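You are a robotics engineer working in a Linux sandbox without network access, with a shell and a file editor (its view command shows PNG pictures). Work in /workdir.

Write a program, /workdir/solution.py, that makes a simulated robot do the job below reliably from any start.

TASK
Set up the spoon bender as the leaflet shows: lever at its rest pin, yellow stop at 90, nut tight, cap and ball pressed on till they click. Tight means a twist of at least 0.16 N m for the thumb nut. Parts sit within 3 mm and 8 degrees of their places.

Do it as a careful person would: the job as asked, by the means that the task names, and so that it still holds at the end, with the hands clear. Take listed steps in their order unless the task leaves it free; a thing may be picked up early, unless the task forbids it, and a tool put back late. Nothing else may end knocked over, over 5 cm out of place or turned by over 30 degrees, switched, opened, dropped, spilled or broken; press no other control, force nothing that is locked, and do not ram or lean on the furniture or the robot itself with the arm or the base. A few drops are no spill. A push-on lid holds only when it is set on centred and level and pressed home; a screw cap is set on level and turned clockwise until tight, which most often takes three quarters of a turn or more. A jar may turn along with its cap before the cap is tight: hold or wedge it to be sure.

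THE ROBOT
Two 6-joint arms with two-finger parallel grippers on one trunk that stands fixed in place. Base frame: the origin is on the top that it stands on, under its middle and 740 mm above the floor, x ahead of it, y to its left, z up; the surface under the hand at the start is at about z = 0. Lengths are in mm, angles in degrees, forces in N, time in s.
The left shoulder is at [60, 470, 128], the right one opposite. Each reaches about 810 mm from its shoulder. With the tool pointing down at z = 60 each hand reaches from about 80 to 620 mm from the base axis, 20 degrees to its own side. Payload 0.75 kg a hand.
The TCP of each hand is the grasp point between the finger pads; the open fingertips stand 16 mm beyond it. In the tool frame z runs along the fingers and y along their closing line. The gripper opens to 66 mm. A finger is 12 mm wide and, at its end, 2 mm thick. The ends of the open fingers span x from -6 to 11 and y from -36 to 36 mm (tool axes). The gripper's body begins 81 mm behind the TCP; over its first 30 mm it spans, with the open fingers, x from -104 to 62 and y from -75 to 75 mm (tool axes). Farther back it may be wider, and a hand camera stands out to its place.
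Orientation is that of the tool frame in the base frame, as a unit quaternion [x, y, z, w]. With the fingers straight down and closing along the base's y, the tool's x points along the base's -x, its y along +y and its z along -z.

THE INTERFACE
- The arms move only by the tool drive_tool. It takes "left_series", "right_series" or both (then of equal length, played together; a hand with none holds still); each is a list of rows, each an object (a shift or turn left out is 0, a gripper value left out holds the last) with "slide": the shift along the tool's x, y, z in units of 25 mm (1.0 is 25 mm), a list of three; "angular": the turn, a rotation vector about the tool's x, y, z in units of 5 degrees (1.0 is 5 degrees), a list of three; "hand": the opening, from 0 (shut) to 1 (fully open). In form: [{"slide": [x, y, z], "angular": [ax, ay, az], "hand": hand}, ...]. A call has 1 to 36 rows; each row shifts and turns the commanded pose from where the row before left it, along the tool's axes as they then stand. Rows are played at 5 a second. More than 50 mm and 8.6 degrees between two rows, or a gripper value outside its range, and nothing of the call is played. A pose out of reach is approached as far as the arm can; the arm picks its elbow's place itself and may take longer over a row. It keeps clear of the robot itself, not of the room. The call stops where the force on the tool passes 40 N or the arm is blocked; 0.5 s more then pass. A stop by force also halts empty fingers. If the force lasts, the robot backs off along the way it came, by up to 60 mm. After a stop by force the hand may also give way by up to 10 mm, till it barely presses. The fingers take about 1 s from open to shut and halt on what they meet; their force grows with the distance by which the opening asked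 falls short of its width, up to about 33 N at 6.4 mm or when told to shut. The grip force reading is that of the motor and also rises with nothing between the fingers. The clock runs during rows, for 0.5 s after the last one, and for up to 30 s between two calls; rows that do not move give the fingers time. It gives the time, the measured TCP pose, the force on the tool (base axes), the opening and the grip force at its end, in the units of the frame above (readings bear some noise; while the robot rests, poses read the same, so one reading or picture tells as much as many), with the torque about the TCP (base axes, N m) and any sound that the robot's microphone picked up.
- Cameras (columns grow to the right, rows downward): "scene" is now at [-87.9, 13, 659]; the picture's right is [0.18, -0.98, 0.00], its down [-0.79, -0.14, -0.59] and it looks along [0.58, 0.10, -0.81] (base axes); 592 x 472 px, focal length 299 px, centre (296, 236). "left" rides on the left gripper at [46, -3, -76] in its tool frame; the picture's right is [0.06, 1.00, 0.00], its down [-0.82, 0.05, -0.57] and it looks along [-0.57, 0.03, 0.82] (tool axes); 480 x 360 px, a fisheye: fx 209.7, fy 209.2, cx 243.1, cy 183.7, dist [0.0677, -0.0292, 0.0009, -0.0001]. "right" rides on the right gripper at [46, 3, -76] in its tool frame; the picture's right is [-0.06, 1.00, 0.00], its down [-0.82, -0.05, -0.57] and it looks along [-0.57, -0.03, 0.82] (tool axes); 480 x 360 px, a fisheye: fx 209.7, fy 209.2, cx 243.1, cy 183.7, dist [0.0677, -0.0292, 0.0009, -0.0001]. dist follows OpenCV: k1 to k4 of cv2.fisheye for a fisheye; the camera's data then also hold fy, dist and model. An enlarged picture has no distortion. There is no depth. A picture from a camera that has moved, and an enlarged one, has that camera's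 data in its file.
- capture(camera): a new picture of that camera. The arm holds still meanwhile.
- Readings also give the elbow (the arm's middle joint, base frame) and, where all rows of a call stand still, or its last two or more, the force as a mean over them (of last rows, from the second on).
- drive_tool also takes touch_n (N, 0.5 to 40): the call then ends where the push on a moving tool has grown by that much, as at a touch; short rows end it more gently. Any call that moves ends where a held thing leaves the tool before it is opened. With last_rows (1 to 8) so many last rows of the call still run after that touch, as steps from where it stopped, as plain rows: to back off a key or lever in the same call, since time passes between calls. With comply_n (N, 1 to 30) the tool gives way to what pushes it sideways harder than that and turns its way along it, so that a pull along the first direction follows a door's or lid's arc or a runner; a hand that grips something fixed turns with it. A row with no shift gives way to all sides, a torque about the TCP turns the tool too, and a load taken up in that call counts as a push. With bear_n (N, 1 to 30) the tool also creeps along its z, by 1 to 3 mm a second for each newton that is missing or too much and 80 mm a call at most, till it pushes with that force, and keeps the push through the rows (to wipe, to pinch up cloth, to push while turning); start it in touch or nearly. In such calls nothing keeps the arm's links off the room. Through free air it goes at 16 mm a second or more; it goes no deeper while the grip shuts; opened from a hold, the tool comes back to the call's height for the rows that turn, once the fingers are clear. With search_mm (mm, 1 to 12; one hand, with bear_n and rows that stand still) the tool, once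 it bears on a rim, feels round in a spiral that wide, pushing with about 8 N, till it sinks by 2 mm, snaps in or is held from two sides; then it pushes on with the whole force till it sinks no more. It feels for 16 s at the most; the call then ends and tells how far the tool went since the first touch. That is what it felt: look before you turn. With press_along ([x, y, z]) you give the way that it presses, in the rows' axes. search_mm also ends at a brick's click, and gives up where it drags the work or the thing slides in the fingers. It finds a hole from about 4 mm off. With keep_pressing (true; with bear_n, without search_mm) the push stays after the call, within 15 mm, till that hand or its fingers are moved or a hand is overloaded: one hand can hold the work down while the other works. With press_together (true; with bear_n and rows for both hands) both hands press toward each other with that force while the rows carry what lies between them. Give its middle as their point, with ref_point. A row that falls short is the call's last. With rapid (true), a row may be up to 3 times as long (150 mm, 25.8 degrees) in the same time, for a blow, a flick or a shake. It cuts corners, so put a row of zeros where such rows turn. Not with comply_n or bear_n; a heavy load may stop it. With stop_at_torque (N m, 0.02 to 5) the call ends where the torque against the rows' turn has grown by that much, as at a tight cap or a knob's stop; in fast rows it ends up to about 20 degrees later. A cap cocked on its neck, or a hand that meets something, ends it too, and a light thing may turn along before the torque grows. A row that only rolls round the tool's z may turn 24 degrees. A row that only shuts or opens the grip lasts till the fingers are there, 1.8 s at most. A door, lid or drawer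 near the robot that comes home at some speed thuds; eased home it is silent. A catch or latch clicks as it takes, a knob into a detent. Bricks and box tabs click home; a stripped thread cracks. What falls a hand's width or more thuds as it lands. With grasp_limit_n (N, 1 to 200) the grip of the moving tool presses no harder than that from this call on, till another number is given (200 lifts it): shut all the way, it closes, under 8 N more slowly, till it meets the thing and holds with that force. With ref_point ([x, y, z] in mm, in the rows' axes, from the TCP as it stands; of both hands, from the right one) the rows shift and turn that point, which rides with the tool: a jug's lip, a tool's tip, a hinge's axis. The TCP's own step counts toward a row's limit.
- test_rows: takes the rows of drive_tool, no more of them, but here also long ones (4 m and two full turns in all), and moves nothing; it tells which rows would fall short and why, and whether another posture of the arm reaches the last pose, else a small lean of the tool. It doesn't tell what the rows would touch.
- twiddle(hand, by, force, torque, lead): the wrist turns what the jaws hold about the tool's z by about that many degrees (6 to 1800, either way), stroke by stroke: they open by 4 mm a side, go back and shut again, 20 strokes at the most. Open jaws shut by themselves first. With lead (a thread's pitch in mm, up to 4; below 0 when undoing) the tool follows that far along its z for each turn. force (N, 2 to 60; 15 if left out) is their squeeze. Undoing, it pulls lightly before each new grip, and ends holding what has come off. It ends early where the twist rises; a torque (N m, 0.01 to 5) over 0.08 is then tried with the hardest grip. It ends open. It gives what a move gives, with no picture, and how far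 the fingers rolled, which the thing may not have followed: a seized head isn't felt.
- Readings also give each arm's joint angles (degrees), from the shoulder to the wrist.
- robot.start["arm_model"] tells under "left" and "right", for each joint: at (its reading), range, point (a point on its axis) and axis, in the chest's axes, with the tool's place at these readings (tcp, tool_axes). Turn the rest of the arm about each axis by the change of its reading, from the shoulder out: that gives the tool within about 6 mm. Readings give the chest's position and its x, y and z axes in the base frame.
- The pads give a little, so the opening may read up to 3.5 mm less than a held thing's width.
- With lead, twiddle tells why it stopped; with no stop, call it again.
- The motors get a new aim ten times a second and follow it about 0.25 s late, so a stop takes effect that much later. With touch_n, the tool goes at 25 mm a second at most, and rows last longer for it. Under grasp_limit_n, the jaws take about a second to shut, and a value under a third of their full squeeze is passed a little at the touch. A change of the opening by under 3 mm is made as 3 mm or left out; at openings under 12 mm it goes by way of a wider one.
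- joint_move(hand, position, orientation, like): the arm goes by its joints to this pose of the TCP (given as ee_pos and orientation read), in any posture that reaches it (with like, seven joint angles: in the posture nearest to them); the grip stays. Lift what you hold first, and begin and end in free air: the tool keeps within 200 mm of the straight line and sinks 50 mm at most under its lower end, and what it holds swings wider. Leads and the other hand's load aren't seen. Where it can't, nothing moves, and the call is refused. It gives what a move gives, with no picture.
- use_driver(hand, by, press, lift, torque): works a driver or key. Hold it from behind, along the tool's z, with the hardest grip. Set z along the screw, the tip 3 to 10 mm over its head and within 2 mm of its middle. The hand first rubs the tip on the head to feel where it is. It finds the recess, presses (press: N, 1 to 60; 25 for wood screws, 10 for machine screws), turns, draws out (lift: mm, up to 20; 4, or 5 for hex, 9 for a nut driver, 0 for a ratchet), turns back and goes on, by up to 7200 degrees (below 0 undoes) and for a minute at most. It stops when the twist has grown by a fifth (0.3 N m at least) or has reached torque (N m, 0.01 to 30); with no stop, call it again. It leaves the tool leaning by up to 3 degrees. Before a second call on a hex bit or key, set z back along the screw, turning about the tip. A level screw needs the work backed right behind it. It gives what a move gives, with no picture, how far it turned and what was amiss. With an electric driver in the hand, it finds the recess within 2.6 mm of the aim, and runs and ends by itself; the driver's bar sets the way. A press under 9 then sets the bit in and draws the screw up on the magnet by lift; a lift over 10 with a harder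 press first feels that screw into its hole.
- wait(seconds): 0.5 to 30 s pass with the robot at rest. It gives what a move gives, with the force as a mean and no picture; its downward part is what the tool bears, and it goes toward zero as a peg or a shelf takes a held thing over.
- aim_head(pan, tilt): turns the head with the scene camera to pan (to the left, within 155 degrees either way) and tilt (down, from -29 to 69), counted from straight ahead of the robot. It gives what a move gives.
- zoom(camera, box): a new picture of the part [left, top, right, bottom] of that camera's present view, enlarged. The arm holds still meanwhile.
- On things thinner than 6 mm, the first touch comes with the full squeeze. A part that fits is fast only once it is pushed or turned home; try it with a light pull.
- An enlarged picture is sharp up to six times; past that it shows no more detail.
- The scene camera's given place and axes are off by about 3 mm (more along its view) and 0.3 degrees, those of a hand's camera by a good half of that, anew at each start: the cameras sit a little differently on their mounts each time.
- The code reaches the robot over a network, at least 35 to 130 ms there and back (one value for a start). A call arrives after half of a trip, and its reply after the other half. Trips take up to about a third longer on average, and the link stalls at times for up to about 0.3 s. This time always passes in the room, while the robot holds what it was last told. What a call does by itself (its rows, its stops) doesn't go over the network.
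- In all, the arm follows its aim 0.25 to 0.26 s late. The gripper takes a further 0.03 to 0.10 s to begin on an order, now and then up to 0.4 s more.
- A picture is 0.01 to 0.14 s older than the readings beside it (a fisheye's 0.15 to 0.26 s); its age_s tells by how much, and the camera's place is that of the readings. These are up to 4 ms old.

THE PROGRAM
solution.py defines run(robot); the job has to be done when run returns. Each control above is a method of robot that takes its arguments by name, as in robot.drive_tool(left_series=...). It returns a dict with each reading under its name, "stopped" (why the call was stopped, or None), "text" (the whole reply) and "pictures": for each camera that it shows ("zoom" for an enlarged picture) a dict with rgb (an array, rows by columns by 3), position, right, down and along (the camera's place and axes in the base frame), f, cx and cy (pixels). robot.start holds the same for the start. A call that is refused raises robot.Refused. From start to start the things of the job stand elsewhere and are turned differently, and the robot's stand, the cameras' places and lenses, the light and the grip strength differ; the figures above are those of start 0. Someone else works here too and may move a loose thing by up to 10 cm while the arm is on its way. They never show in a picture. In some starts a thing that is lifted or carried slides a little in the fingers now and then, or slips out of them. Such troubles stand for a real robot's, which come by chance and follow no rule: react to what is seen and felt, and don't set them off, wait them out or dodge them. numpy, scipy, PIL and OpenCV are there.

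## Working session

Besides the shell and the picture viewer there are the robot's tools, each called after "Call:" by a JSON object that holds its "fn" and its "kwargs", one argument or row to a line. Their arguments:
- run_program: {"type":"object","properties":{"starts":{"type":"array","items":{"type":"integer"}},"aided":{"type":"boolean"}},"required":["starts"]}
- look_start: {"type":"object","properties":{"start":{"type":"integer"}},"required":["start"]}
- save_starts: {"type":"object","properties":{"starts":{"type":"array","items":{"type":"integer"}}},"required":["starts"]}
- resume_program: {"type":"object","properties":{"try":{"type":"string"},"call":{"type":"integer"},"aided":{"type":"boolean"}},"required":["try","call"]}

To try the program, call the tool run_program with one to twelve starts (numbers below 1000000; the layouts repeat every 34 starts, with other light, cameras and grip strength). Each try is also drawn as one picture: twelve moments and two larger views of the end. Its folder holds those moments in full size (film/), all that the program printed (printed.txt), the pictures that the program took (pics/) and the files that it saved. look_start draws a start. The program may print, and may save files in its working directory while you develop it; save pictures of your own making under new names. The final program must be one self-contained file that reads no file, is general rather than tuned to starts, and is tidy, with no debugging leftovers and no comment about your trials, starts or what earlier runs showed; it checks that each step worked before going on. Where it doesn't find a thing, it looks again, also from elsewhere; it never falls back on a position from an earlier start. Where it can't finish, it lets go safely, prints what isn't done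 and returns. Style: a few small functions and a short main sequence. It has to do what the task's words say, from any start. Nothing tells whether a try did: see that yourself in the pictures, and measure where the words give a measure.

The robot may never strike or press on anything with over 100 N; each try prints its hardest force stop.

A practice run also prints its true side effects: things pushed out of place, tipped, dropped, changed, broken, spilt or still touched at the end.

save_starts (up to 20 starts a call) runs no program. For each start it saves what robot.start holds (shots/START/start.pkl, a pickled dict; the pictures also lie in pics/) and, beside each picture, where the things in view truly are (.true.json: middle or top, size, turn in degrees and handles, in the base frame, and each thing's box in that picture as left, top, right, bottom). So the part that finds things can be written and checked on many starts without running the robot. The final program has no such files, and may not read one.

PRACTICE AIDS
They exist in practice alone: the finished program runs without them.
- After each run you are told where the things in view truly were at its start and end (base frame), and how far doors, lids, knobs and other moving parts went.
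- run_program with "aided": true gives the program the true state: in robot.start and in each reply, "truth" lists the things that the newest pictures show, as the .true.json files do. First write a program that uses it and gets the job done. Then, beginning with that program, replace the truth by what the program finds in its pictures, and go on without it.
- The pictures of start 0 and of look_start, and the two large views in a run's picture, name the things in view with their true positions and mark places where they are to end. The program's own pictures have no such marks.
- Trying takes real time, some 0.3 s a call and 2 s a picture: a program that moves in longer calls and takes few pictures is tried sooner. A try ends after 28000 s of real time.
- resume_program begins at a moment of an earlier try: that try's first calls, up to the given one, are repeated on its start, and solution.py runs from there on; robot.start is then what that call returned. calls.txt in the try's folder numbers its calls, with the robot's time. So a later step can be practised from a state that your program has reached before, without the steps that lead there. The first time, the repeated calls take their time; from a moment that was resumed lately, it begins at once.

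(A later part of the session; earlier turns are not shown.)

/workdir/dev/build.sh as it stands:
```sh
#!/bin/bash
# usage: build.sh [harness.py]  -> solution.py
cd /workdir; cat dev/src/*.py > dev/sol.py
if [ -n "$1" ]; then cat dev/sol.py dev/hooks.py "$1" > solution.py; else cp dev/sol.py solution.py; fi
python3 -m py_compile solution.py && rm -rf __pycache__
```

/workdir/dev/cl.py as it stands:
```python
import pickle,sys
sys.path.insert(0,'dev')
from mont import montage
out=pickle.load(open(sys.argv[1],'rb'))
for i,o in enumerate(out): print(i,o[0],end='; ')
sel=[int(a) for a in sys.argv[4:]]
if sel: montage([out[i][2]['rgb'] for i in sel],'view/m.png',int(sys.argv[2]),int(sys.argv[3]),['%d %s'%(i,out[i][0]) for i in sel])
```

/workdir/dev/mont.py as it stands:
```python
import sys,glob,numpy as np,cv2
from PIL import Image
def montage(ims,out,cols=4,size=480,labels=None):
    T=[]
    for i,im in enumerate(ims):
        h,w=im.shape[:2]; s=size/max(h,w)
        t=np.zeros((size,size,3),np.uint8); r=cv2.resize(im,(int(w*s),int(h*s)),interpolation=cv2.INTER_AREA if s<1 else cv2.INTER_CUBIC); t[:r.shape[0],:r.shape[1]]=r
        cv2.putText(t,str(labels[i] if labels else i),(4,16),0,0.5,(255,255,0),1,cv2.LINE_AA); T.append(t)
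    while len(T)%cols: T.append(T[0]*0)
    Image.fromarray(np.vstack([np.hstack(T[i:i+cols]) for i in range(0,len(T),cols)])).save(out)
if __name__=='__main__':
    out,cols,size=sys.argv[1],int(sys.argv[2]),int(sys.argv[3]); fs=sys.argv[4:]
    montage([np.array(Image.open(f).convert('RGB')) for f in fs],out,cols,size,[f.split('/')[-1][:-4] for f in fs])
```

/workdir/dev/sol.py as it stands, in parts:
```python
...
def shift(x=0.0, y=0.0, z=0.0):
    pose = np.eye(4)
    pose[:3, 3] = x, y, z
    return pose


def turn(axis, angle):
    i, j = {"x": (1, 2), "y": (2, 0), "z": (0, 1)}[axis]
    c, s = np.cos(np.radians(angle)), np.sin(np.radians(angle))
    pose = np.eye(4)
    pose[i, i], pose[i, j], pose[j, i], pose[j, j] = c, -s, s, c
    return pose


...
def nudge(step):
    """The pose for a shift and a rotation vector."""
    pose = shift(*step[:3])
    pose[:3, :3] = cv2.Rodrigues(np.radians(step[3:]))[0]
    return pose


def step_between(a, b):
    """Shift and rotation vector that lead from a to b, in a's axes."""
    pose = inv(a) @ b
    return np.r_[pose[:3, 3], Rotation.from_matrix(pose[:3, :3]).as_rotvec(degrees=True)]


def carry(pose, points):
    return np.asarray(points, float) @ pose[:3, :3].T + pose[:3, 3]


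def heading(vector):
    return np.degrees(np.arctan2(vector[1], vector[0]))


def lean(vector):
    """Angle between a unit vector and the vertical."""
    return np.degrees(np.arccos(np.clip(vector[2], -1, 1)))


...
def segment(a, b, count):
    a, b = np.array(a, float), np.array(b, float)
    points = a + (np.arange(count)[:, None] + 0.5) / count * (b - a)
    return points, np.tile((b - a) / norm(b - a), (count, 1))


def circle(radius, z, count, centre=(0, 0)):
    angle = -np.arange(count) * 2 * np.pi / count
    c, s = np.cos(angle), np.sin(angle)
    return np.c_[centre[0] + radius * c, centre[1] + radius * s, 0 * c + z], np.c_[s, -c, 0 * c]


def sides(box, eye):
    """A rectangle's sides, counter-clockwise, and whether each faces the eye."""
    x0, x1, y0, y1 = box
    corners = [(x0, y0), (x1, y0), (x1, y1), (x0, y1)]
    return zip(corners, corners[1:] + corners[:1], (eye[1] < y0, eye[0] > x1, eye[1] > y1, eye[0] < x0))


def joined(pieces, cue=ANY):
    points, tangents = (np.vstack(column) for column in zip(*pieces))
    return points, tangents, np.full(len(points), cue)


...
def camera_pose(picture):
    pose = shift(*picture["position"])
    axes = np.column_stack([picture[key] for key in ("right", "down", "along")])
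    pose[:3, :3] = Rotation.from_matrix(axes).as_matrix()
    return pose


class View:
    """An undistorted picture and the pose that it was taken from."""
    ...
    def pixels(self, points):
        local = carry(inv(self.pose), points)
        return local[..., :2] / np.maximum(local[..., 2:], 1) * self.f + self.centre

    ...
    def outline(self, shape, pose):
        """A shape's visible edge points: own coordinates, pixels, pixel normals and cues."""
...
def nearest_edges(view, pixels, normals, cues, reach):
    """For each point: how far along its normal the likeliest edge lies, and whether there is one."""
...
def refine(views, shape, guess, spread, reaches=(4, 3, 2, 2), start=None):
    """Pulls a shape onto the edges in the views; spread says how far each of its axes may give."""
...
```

View /workdir/view/m.png

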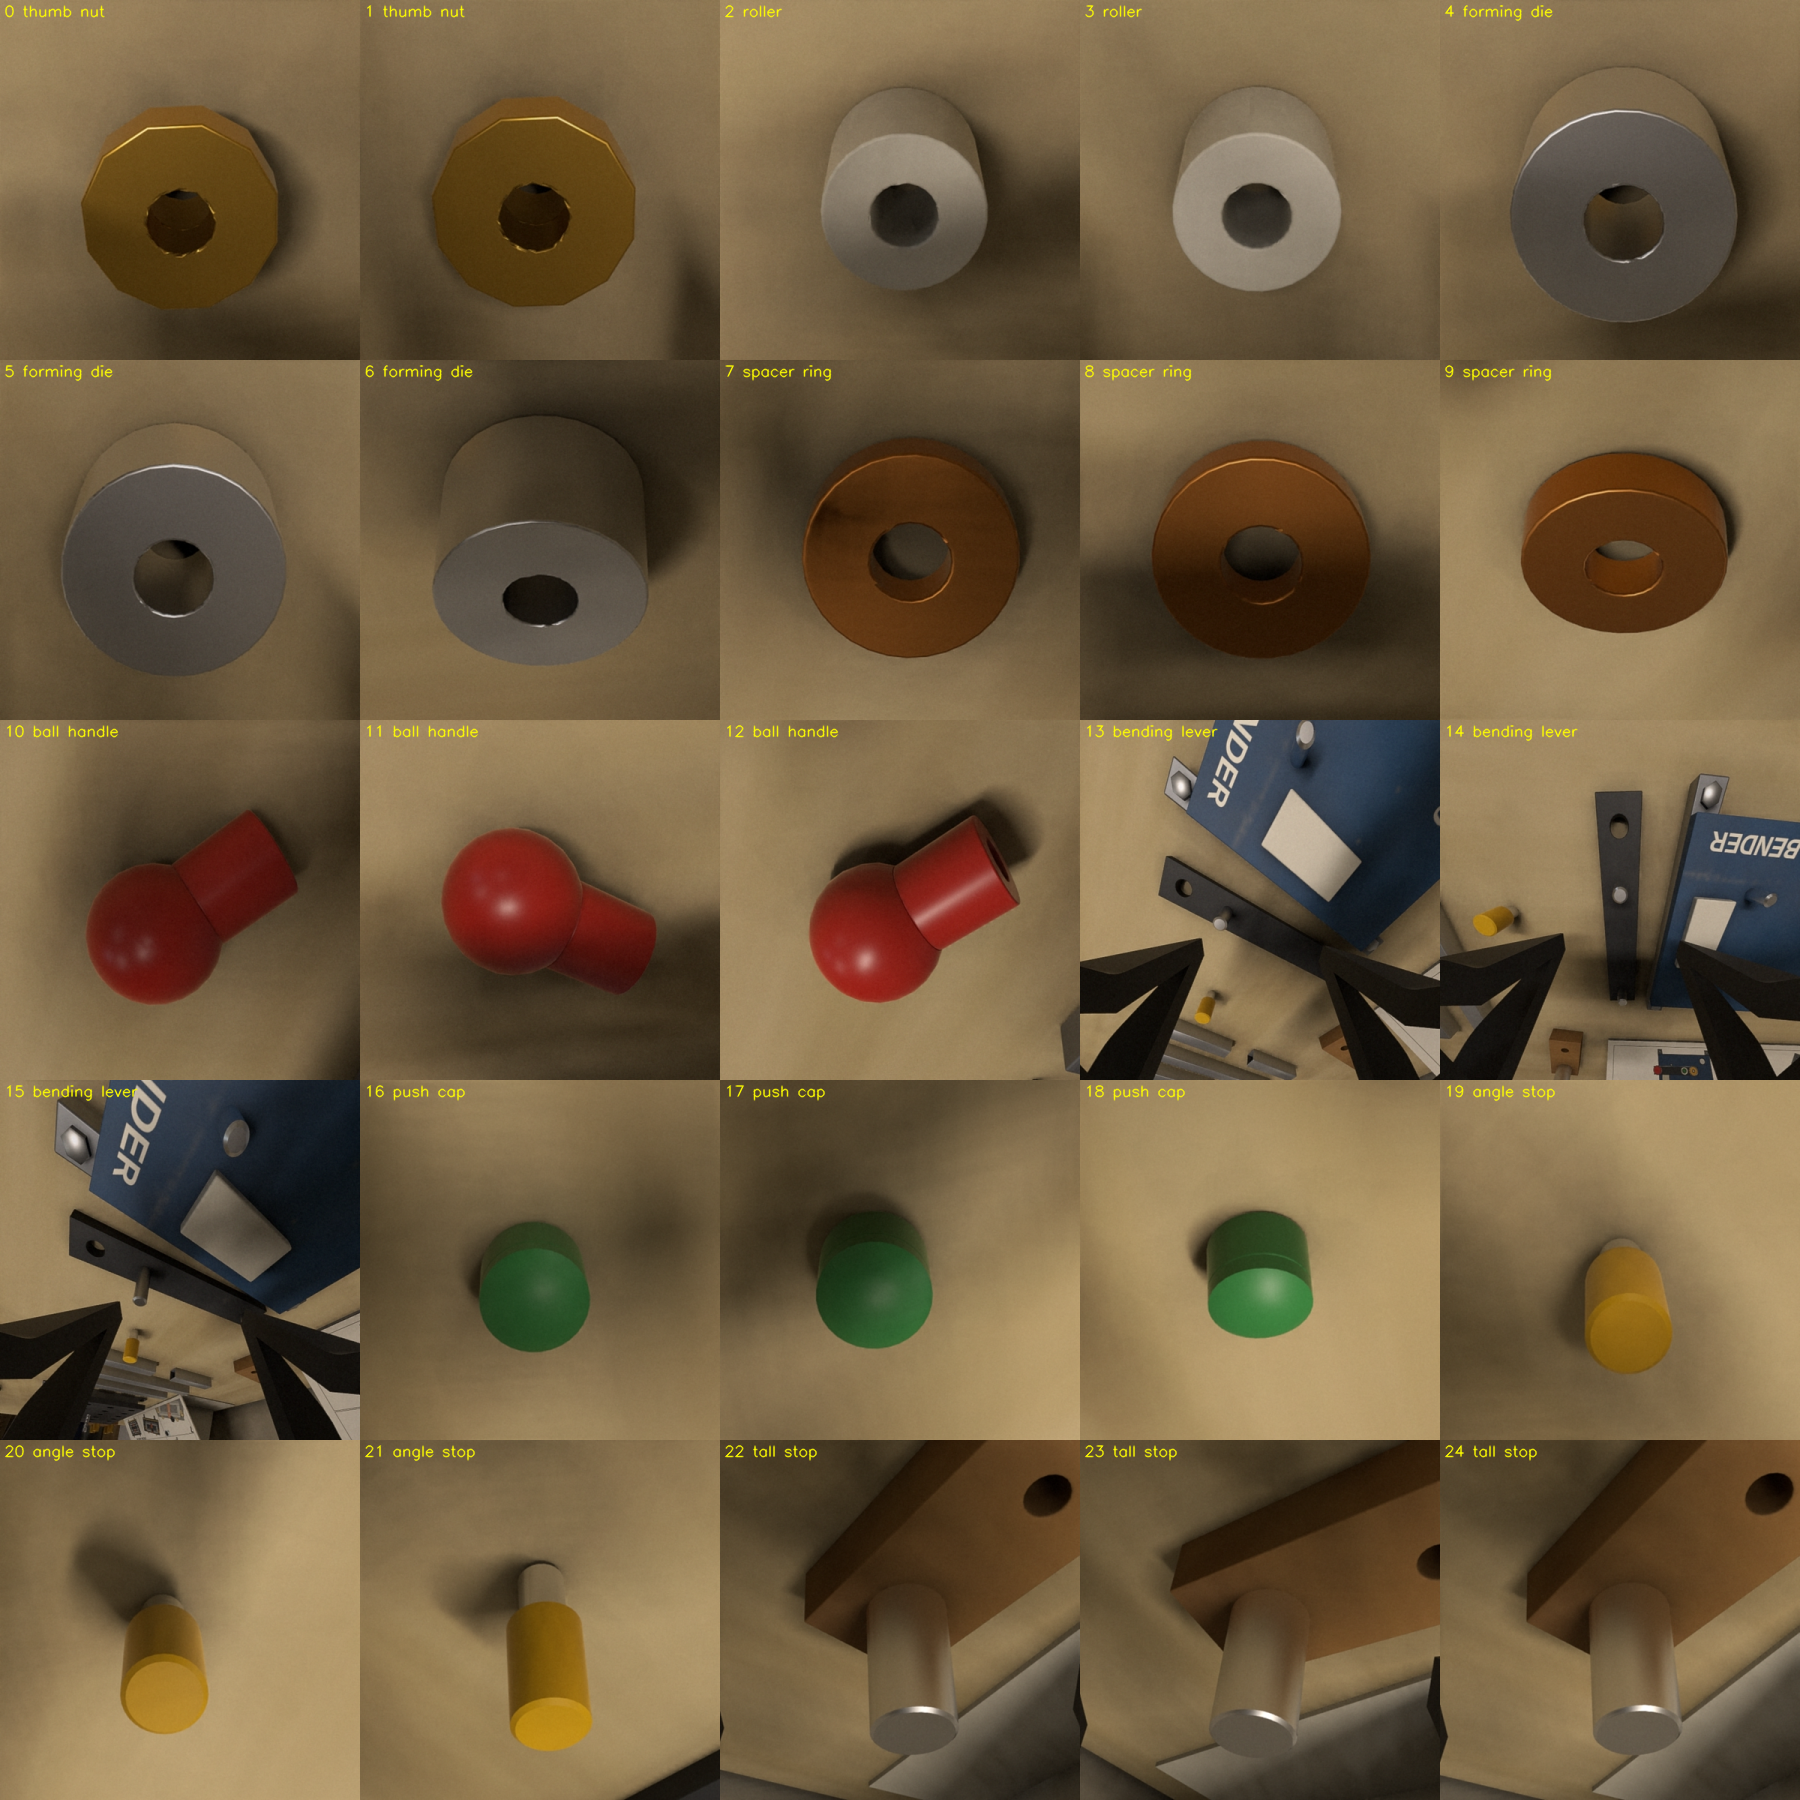

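```bash
cd /workdir && python3 dev/cl.py runs/009_start1/log.pkl 4 400 26 27 28 29 30 31 32 33 34 35 36 37 >/dev/null; python3 dev/cl.py runs/009_start4/log.pkl
```

```text
0 thumb nut; 1 thumb nut; 2 thumb nut; 3 roller; 4 roller; 5 roller; 6 forming die; 7 forming die; 8 forming die; 9 spacer ring; 10 spacer ring; 11 ball handle; 12 ball handle; 13 ball handle; 14 bending lever; 15 bending lever; 16 bending lever; 17 push cap; 18 push cap; 19 push cap; 20 angle stop; 21 angle stop; 22 angle stop; 23 tall stop; 24 tall stop; 25 tall stop; 26 tall stop; 27 finger; 28 finger; 29 finger; 30 finger; 31 post; 32 rest; 33 post; 34 rest; 35 post; 36 rest; 37 post; 38 rest; 
```

View /workdir/view/m.png

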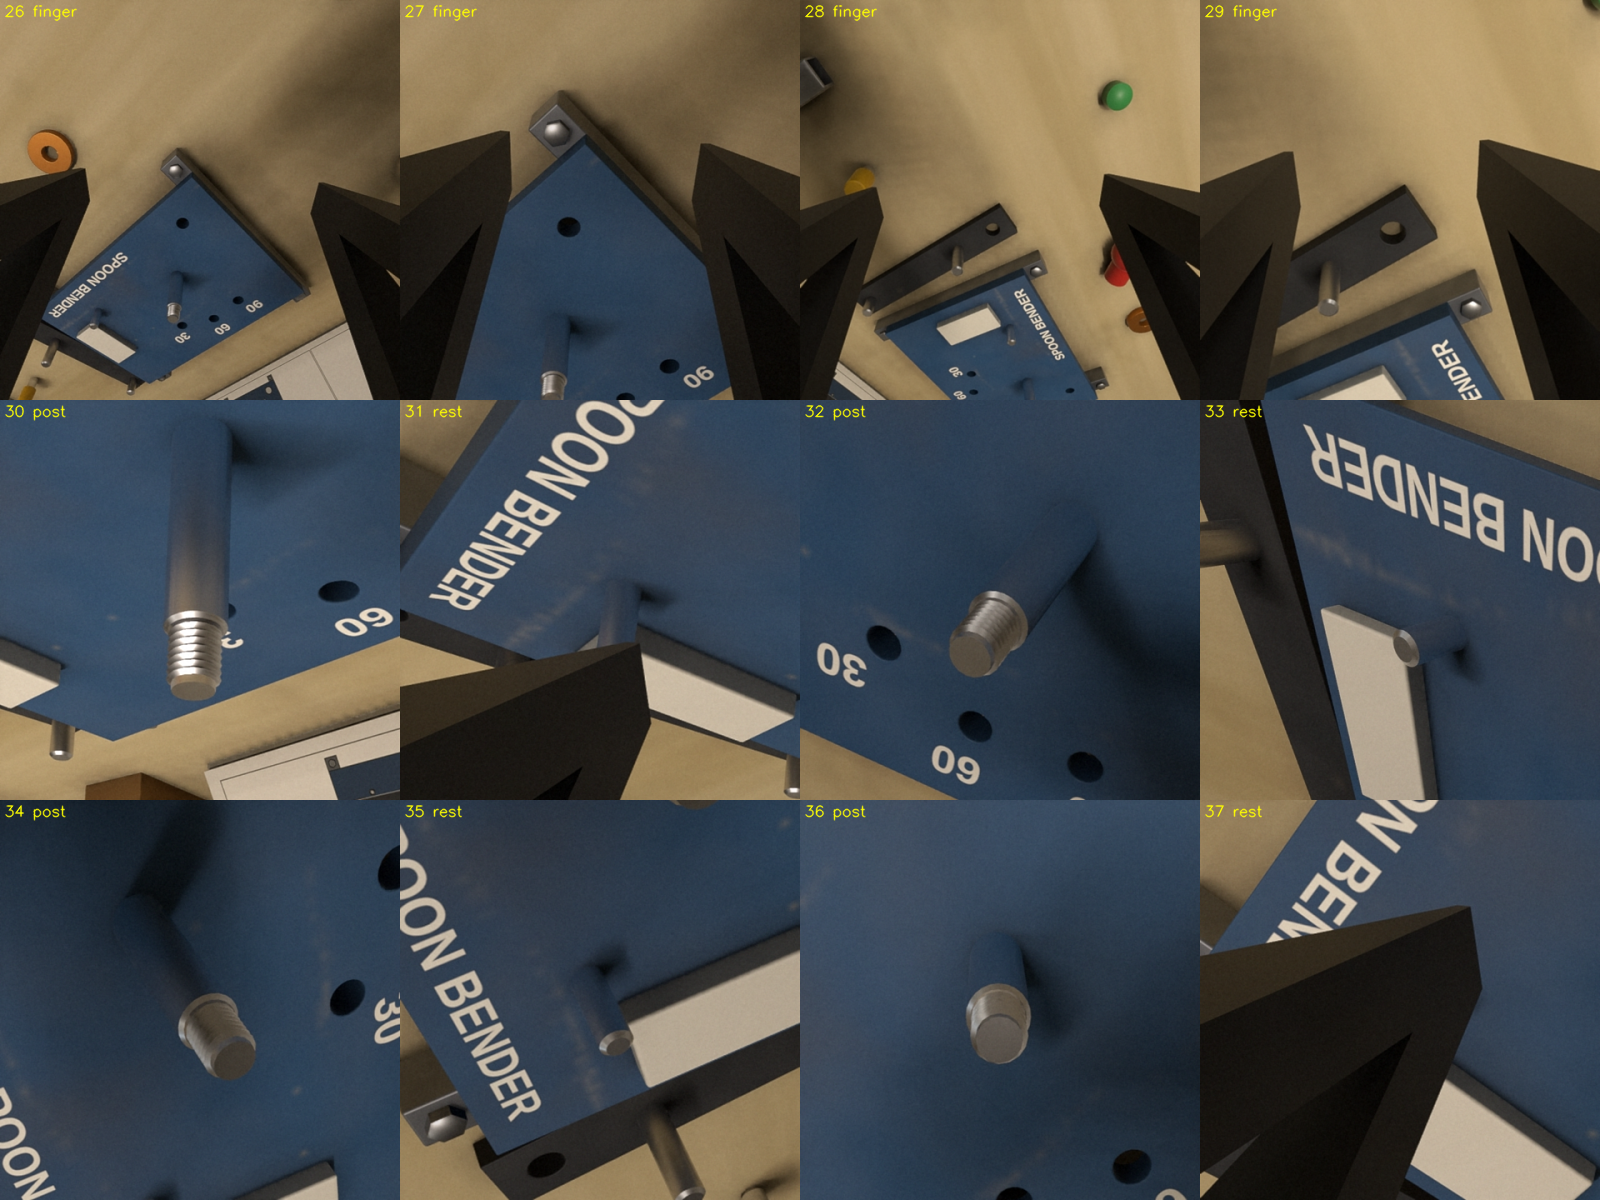

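```bash
cd /workdir
python3 dev/cl.py runs/009_start4/log.pkl 4 440 2 5 8 13 14 15 16 19 22 23 26 31 >/dev/null
```

```text
(no output)
```

View /workdir/view/m.png

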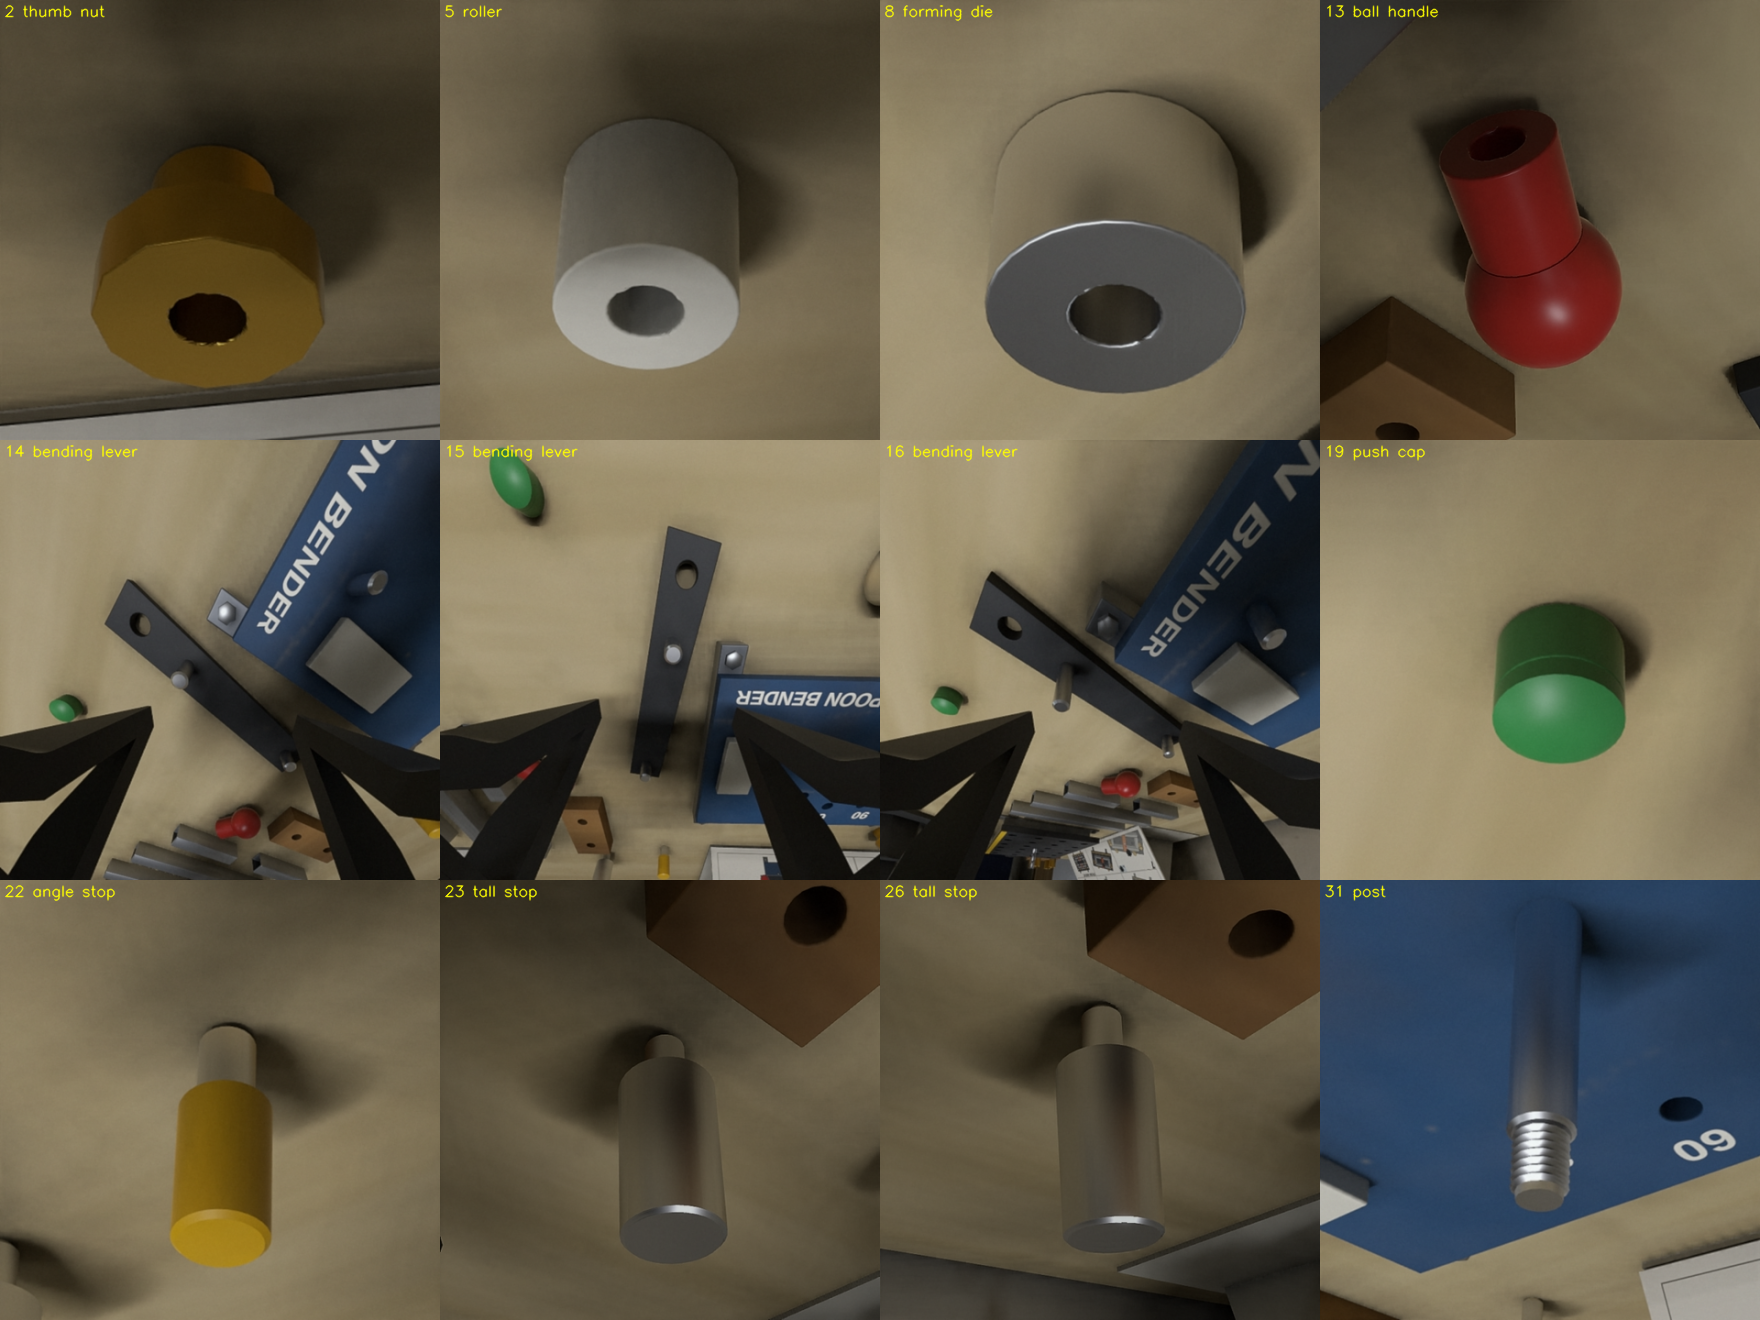

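```bash
cd /workdir && cat >> dev/src/b_shapes.py <<'EOF'
class Turned:
    """A part made of stacked cylinders (radius, foot, top), perhaps with a bore and a ball (radius, z)."""

    def __init__(self, cylinders, bore=(0, 0, 0), ball=(0, 0)):
        self.cylinders, self.bore, self.ball = cylinders, bore, ball

    def distance(self, points):
        """From the part's surface; negative inside."""
        rho, z = norm(points[..., :2], axis=-1), points[..., 2]
        gaps = [np.maximum(rho - r, np.maximum(foot - z, z - top)) for r, foot, top in self.cylinders]
        return np.min(gaps + [np.hypot(rho, z - self.ball[1]) - self.ball[0]], axis=0)

    def __call__(self, eye):
        edges, (bore, *mouths) = [], self.bore
        for r, foot, top in self.cylinders:
            edges += [circle(r, z, int(3 * r) + 8) for z in (foot, top)]
            aside = np.arccos(min(r / norm(eye[:2]), 1))
            for angle in np.radians(heading(eye)) + np.array([-aside, aside]):
                x, y = r * np.cos(angle), r * np.sin(angle)
                edges.append(segment((x, y, foot), (x, y, top), int((top - foot) / 2.5) + 1))
        edges += [circle(bore, z, 20) for z in mouths if bore and (eye[2] - z) * (z - 1) > 0]
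        if self.ball[0]:
            ray = eye - [0, 0, self.ball[1]]
            sine = self.ball[0] / norm(ray)
            facing = shift(z=self.ball[1]) @ turn("z", heading(ray)) @ turn("y", lean(ray / norm(ray)))
            points, tangents = circle(self.ball[0] * np.sqrt(1 - sine ** 2), self.ball[0] * sine, 50)
            edges.append((carry(facing, points), tangents @ facing[:3, :3].T))
        return unhidden(self, joined(edges), eye)


def unhidden(solid, edges, eye):
    rays = eye - edges[0]
    steps = np.geomspace(0.7, 60, 12)[:, None, None] * rays / norm(rays, axis=1, keepdims=True)
    free = solid.distance(edges[0] + steps).min(0) > -0.05
    return [column[free] for column in edges]


class Lever:
    """A bar with a hole at the origin and two pins on its x axis."""

    def __init__(self, bar, top, hole, pins):
        self.bar, self.top, self.hole, self.pins = bar, top, hole, pins

    def distance(self, points):
        low, high = [*self.bar[::2], 0], [*self.bar[1::2], self.top]
        gaps = [pin.distance(points - [x, 0, 0]) for x, pin in self.pins]
        return np.min(gaps + [np.maximum(low - points, points - high).max(-1)], axis=0)

    def __call__(self, eye):
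        edges = [circle(self.hole, self.top, 24)]
        for a, b, facing in sides(self.bar, eye):
            z = 0 if facing else self.top
            edges.append(segment((*a, z), (*b, z), int(norm(np.subtract(a, b)) / 7) + 8))
        for x, pin in self.pins:
            points, tangents, _ = pin(eye - [x, 0, 0])
            edges.append((points + [x, 0, 0], tangents))
        return unhidden(self, joined(edges), eye)


EOF
cat > dev/fitp.py <<'EOF'
import pickle,sys
sys.path.insert(0,'dev')
from sol import *
from mont import montage
np.set_printoptions(suppress=True, linewidth=200, precision=2)
def overlay(view,shape,pose,pic,col=(0,255,0),im=None):
    im=pic['rgb'].copy() if im is None else im
    _,px,_,_=view.outline(shape,pose)
    for p in px:
        if abs(p).max()<3000: cv2.circle(im,tuple(int(v) for v in np.round(p*16)),16,col,-1,cv2.LINE_AA,4)
    return im
def fit_params(make,p0,groups,spread,reaches=(14,10,7,5,4,3,2,2),pw=None,camsd=(0.4,0.1)):
    """groups: list of (pose, [views]); every view gets its own small error"""
    p=np.array(p0,float); n=len(p); poses=[g[0] for g in groups]; errs=[[np.zeros(6) for v in g[1]] for g in groups]
    p0=p.copy(); pw=np.ones(n)*1.0 if pw is None else np.array(pw,float)
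    nv=sum(len(g[1]) for g in groups); N=n+6*len(groups)+6*nv
    x=np.zeros(N); x[:n]=p
    sd=np.r_[pw,np.tile(spread,len(groups)),np.tile([camsd[0]]*3+[camsd[1]]*3,nv)]; x0=x.copy()
    for reach in reaches:
        J=[];G=[];k=0
        for gi,(pose,views) in enumerate(groups):
            for v in views:
                a=n+6*gi; b=n+6*len(groups)+6*k; k+=1
                def P(x): return v.pose@nudge(x[b:b+6])@inv(v.pose)@pose@nudge(x[a:a+6])
                sh=make(x[:n]); pts,px,nm,cu=v.outline(sh,P(x)); gap,found=nearest_edges(v,px,nm,cu,reach)
                j=np.zeros((len(px),N))
                for i in list(range(a,a+6))+list(range(b,b+6)):
                    y=x.copy(); y[i]+=0.01; j[:,i]=((v.pixels(carry(P(y),pts))-px)*nm).sum(1)*100
                for i in range(n):
                    y=x.copy(); y[i]+=1e-3; p2,px2,_,_=v.outline(make(y[:n]),P(x))
                    idx=norm(p2[None]-pts[:,None],axis=2).argmin(1); ok=norm(p2[idx]-pts,axis=1)<0.01
                    j[:,i]=((px2[idx]-px)*nm).sum(1)*1e3*ok
                J.append(j[found]);G.append(gap[found])
        J=np.vstack(J);G=np.concatenate(G);st=np.zeros(N)
        for sc in np.geomspace(reach,max(.7,reach/5),8):
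            t=(1+((G-J@st)/sc)**2)**-2/(2*sc)**2
            H=J.T@(J*t[:,None])+np.diag(sd**-2); st=np.linalg.solve(H,J.T@(t*G)-(x-x0)/sd**2)
        x+=st
    out=[];k=0
    for gi,(pose,views) in enumerate(groups):
        for v in views:
            a=n+6*gi; b=n+6*len(groups)+6*k; k+=1
            out.append((v,v.pose@nudge(x[b:b+6])@inv(v.pose)@pose@nudge(x[a:a+6])))
    return x[:n],np.sqrt(np.diag(inv(H)))[:n],[x[n+6*i:n+6*i+6] for i in range(len(groups))],out,(abs(G-J@st)<1).mean()
def load(f,name):
    o=[r for r in pickle.load(open(f,'rb')) if r[0]==name]; vs=[]
    for r in o: v=View(r[2],r[3]); v.picture=r[2]; v.tool=r[4]; vs.append(v)
    return o[-1][1],vs
F=['runs/009_start1/log.pkl','runs/009_start4/log.pkl']
if __name__=='__main__':
  M={'spacer ring':(lambda p:Turned([(p[0],0,p[1])],(p[2],0,p[1])),[17,8,6.4],[.2,.3,1]),
   'forming die':(lambda p:Turned([(p[0],0,p[1])],(p[2],0,p[1])),[18,24,6.4],[.2,.3,1]),
   'roller':(lambda p:Turned([(p[0],0,p[1])],(p[2],0,p[1])),[13,24,5.4],[.2,.3,1]),
   'thumb nut':(lambda p:Turned([(p[3],0,p[4]),(p[0],p[4],p[1])],(p[2],0,p[1])),[15.8,24,5.3,9.5,12],[.3,.3,1,2,2]),
   'push cap':(lambda p:Turned([(p[0],0,p[1])]),[9,13.5],[.3,2]),
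   'angle stop':(lambda p:Turned([(p[0],p[4],p[1]),(p[2],p[1],p[3])]),[5,16,8,41,0.5],[1,2,.3,1,1]),
   'tall stop':(lambda p:Turned([(p[0],p[4],p[1]),(p[2],p[1],p[3])]),[5,16,12,57,0.5],[1,2,.3,1,1]),
   'ball handle':(lambda p:Turned([(p[0],0,p[1])],(p[2],0,0),(p[3],p[4])),[10,21,5,16.5,33.5],[1,2,1,1,1])}
  ims=[]
  for name,(make,p0,pw) in M.items():
    groups=[]
    for f in F:
        t,vs=load(f,name); h=t['size'][2]; c=np.array(t['centre'])
        if name=='ball handle':
            best=max((refine(vs,make(p0),shift(*c)@turn('z',y)@turn('y',80)@shift(z=-25),[3,3,3,20,3,.01],(40,30,20,10,5,3)) for y in range(0,360,45)),key=lambda f:f.support); pose=best.pose
        else: pose=refine(vs,make(p0),shift(*c)@shift(z=-h/2),[3,3,1,.01,.01,.01],(30,20,10,5,3)).pose
        groups.append((pose,vs))
        print('  ',name,t['centre'],t['yaw'],carry(pose,[0,0,h/2]),'axis',heading(pose[:3,2]),lean(pose[:3,2]))
    p,sd,dp,out,sup=fit_params(make,p0,groups,[2,2,2]+([.2,.2,.01] if name!='ball handle' else [3,3,.01]),pw=pw)
    print(name,p,sd,'%.2f'%sup,[ (g[0]@nudge(d))[:3,3] for g,d in zip(groups,dp)])
    ims+=[overlay(v,make(p),P,v.picture) for v,P in (out[0],out[-1])]
  montage(ims,'view/m.png',4,400)
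EOF
dev/build.sh dev/p4.py; python3 dev/fitp.py
```

```text
   spacer ring [182.0, 179.0, 4.0] 57.0 [182.6  179.01   3.64] axis -67.82355511990234 0.00018377167855766362
   spacer ring [275.0, 429.0, 4.0] 99.0 [278.36 426.57   1.35] axis -11.535147830832088 6.0666009739241184e-05
spacer ring [16.8   8.19  6.38] [0.08 0.09 0.04] 0.76 [array([182.73, 178.79,  -1.22]), array([278.08, 426.47,  -1.91])]
   forming die [389.0, 391.0, 12.0] -175.0 [389.8  391.14  10.15] axis 9.41739360174922 0.0003692538941704616
   forming die [207.0, 194.0, 12.0] 159.0 [210.3  191.78   9.89] axis 45.00079223123903 0.0004197485030112611
forming die [17.98 23.42  6.36] [0.06 0.11 0.03] 0.84 [array([390.28, 390.97,  -1.75]), array([210.34, 191.56,  -2.07])]
   roller [239.0, 410.0, 12.0] 82.0 [239.54 409.97   9.29] axis -146.6814782317852 0.000192867825734014
   roller [353.0, 389.0, 12.0] 21.0 [355.85 386.36  10.59] axis 37.632869169669355 0.00036523853828655556
roller [12.98 23.41  5.32] [0.06 0.14 0.03] 0.94 [array([239.45, 409.97,  -1.96]), array([356.24, 386.3 ,  -1.74])]
   thumb nut [245.0, 494.0, 12.0] 178.0 [245.94 494.31  10.8 ] axis 106.30407198033978 1.1197136397927998e-05
   thumb nut [474.0, 351.0, 12.0] -135.0 [477.66 348.72  10.98] axis -19.70407961015649 0.0001655022100474491
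thumb nut [15.5  23.74  5.33  8.68 14.02] [0.07 0.18 0.03 0.11 0.19] 0.70 [array([245.91, 494.13,  -2.03]), array([477.65, 348.54,  -1.03])]
   push cap [145.0, -58.0, 8.0] 172.0 [146.99 -55.11   7.14] axis -137.09177021164408 8.799668988579605e-05
   push cap [181.0, -19.0, 8.0] 44.0 [183.85 -21.14   6.95] axis -143.16203577118083 0.00010361660922618009
push cap [ 8.92 12.88] [0.04 0.1 ] 0.92 [array([146.75, -54.  ,  -1.78]), array([183.61, -20.98,  -0.11])]
   angle stop [338.0, -98.0, 21.0] 88.0 [340.19 -93.77  20.64] axis -160.79807896358514 0.00023080803753980272
   angle stop [521.0, 55.0, 21.0] -59.0 [525.2   52.65  20.84] axis 56.21810401992283 0.0002743324988643935
angle stop [ 4.93 16.02  7.88 40.88  0.64] [0.05 0.62 0.04 0.61 0.64] 0.86 [array([340.08, -93.65,  -0.46]), array([524.86,  52.82,   0.04])]
   tall stop [577.0, -72.0, 33.0] -97.0 [578.64 -67.34  33.01] axis -175.19870482859363 0.00011498083855912433
   tall stop [539.0, -31.0, 29.0] -87.0 [543.09 -26.52  27.53] axis 126.66634392981132 0.0006335086752506608
tall stop [ 4.95 15.46 11.99 56.8   0.68] [0.08 0.63 0.07 0.61 0.66] 0.92 [array([579.98, -66.25,   3.47]), array([543.01, -26.7 ,  -1.55])]
   ball handle [179.0, 81.0, 15.0] 116.0 [179.3   81.45  14.63] axis -127.31150738374517 80.89510842825631
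   ball handle [370.0, -60.0, 15.0] -116.0 [376.48 -56.19  12.33] axis 68.44534242298818 81.25658032776975
ball handle [11.02 21.02  5.29 16.48 33.6 ] [0.05 0.09 0.07 0.07 0.14] 0.88 [array([194.5 , 100.74,   8.73]), array([365.55, -78.42,   9.04])]
```

View /workdir/view/m.png

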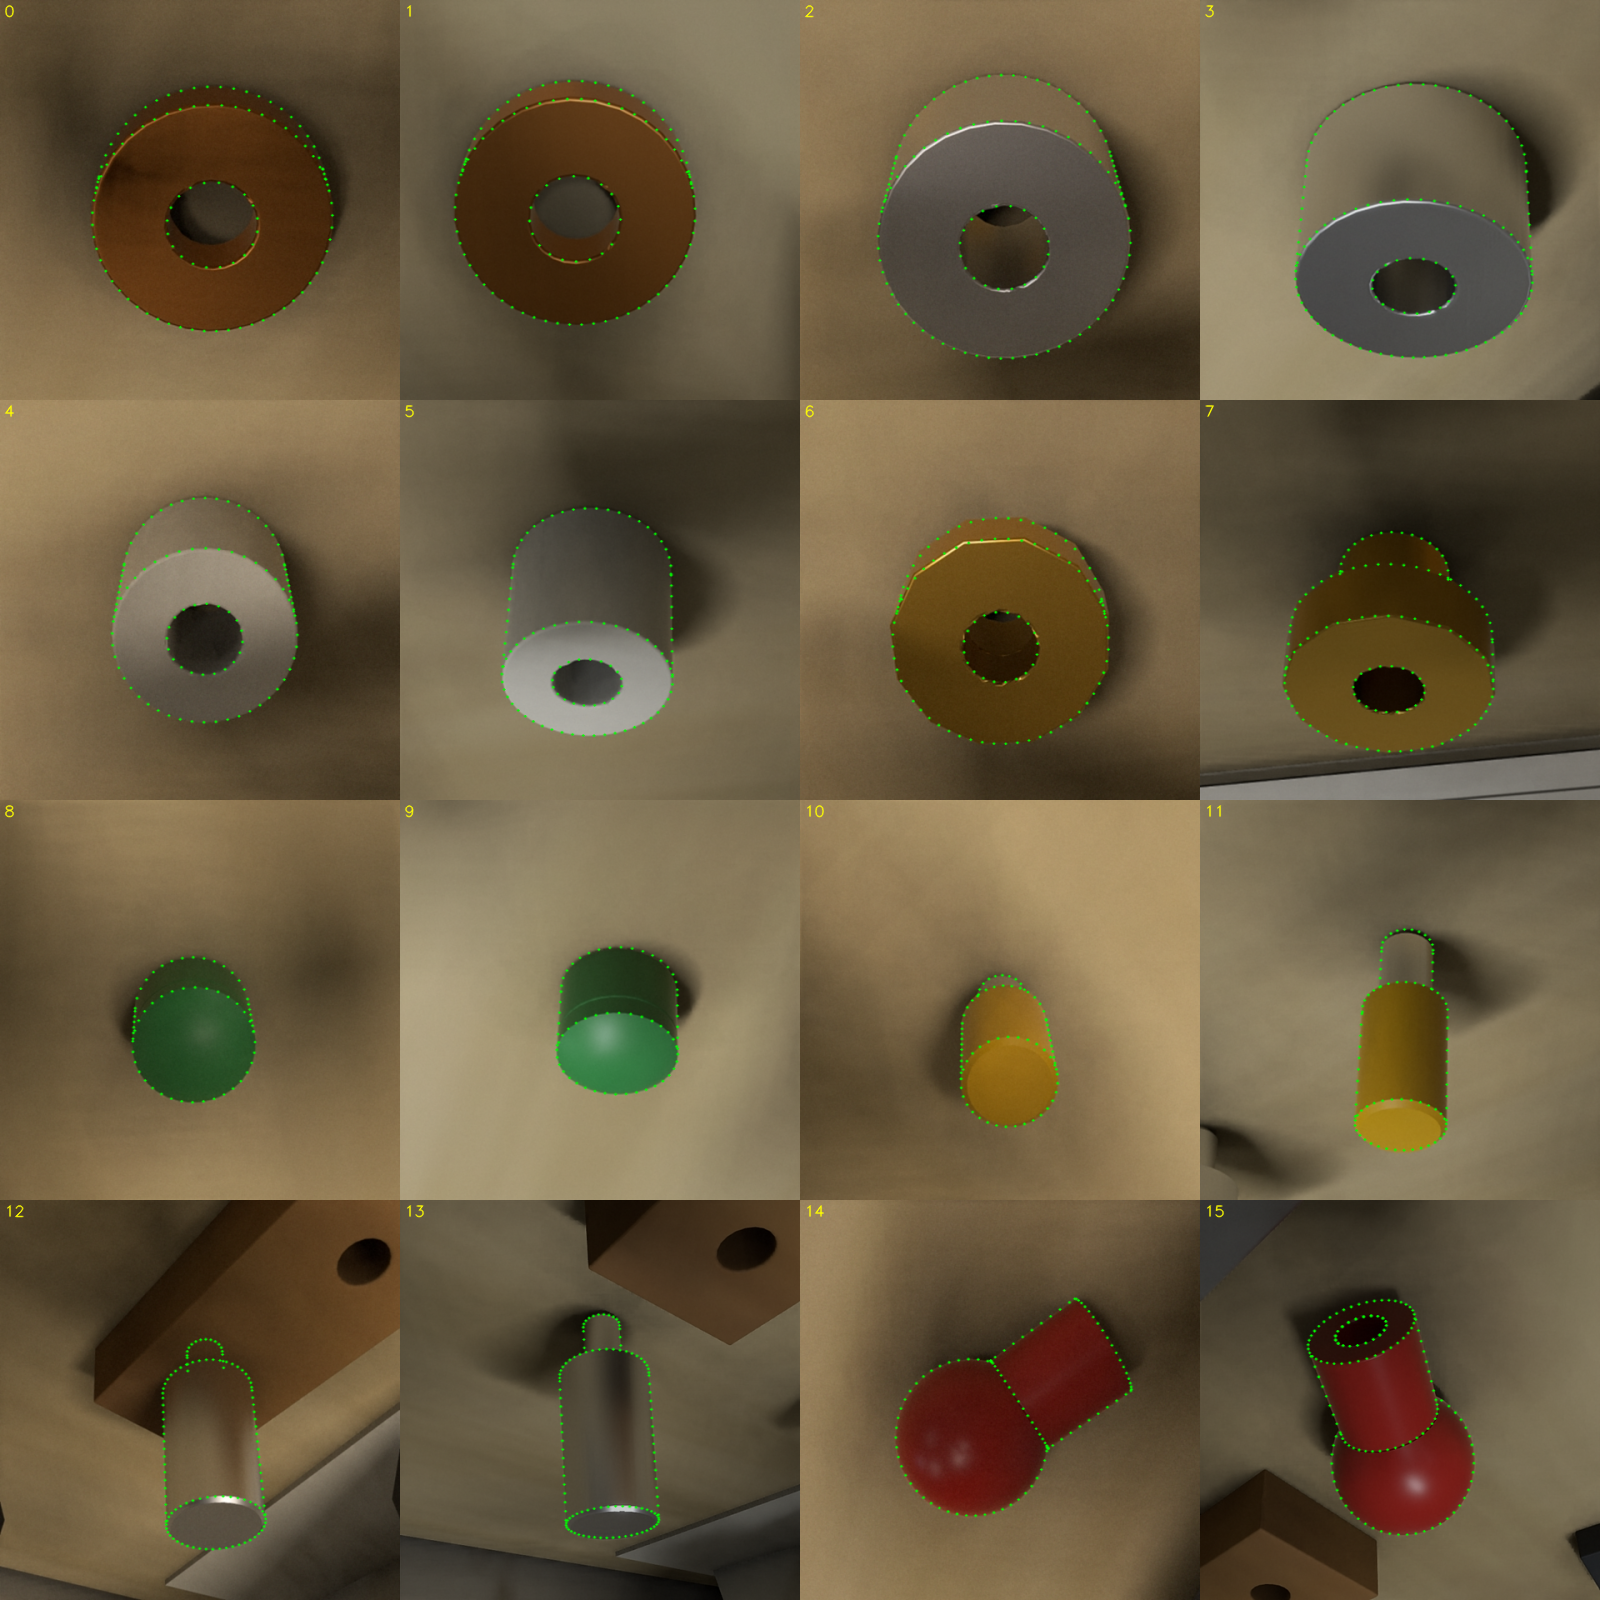

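```bash
cd /workdir && cat > dev/fitp2.py <<'EOF'
import glob,json
from fitp import *
from PIL import Image
def pic(f):
    d=json.load(open(f[:-4]+'.json')); d=d.get('camera',d) if isinstance(d.get('camera',None),dict) else d; d['rgb']=np.array(Image.open(f).convert('RGB')); return d
def view(f):
    p=pic(f); v=View(p,camera_pose(p)); v.picture=p; return v
if __name__=='__main__':
  groups=[];groups2=[]
  for run in ('runs/009_start1','runs/009_start4'):
    fs=sorted(glob.glob(run+'/pics/*zoom.png'))[-12:]
    rec=[r for r in pickle.load(open(run+'/log.pkl','rb')) if r[0]=='post']
    for k in range(4):
        w,po,re=[view(f) for f in fs[3*k:3*k+3]]
        guess=w.pose@inv(rec[k][3])@rec[k][1]
        f=refine([w,po,re],plate_shape,guess,[3]*3+[1]*3,(12,8,4,3,2,2)); print(f.support,step_between(guess,f.pose))
        groups.append((f.pose,[po])); groups2.append((f.pose,[re]))
  def post(p):
    t=Turned([(p[2],20,p[3]),(p[4],p[5],p[5]+.01)])
    def s(eye):
        a,b,c=t(eye-[p[0],p[1],0]); k=abs(a[:,2]-20)>.1; return a[k]+[p[0],p[1],0],b[k],c[k]
    return s
  ims=[]
  p,sd,dp,out,sup=fit_params(post,[0,0,6,42,4.2,55],groups,[.05]*3+[.01]*3,pw=[3,3,.3,4,.5,4],camsd=(.05,.01),reaches=(30,25,20,14,10,7,5,4,3,2))
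  print(p,sd,sup); ims+=[overlay(v,post(p),P,v.picture) for v,P in out]
  def rest(p):
    t=Turned([(p[2],0,p[3])])
    def s(eye):
        a,b,c=t(eye-[p[0],p[1],0]); return a+[p[0],p[1],0],b,c
    return s
  p,sd,dp,out,sup=fit_params(rest,[88,-20,5,20],groups2,[.05]*3+[.01]*3,pw=[3,3,1,4],camsd=(.05,.01),reaches=(30,25,20,14,10,7,5,4,3,2))
  print(p,sd,sup); ims+=[overlay(v,rest(p),P,v.picture) for v,P in out[1:3]]
  def lever(p): return Lever((p[0],p[1],-p[2],p[2]),p[3],p[4],[(p[5],Turned([(5,p[3],p[6])])),(p[7],Turned([(5,p[3],p[8])]))])
  p0=[-16,161,15,8,6.4,36,43,150,25]; groups=[]
  for f in F:
    t,vs=load(f,'bending lever'); g=shift(*t['centre'])@turn('z',t['yaw'])@shift(-72.5,0,-24)
    fit=refine(vs,lever(p0),g,[4,4,1,.2,.2,2],(20,14,10,6,4,3)); groups.append((fit.pose,vs)); print(fit.support,step_between(g,fit.pose))
  p,sd,dp,out,sup=fit_params(lever,p0,groups,[3,3,1,.2,.2,1],pw=[3,3,3,2,.3,4,2,4,5],reaches=(12,10,8,6,5,4,3,2,2))
  print(p,sd,sup); ims+=[overlay(v,lever(p),P,v.picture) for v,P in out]
  montage(ims,'view/m.png',4,440)
EOF
python3 dev/fitp2.py
```

```text
0.694980694980695 [ 0.33  1.64 -0.31 -0.53 -0.17 -0.07]
0.8166311300639659 [ 0.02  0.8  -0.34 -0.43 -0.13 -0.  ]
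0.8236658932714617 [ 0.35  0.67 -0.32 -0.35 -0.13 -0.04]
0.7579462102689487 [-0.39  0.76  0.08 -0.34 -0.06 -0.06]
0.5089108910891089 [ 0.53 -0.17  0.42 -0.07  0.21  0.68]
0.814498933901919 [ 0.09  1.46 -0.71 -0.37 -0.16  0.04]
0.839622641509434 [ 0.27  1.46 -0.75 -0.18 -0.18  0.04]
0.7241379310344828 [-0.1   0.79 -0.02 -0.3  -0.01 -0.05]
[-0.26 -1.95  6.01 42.52  4.38 54.86] [0.05 0.05 0.02 0.1  0.03 0.09] 0.7391304347826086
[ 88.01 -22.4    4.01  21.08] [0.12 0.05 0.03 0.13] 0.74235807860262
0.5537313432835821 [ 1.42 -0.69  2.81 -0.03  0.07  0.72]
0.47897897897897895 [ 3.88 -1.64  1.31  0.04  0.03  0.16]
[-16.71 159.32  14.91   9.15   6.35  37.24  41.97 144.36  28.25] [0.12 0.68 0.09 0.31 0.07 0.17 0.34 0.53 0.42] 0.8626328699918234
```

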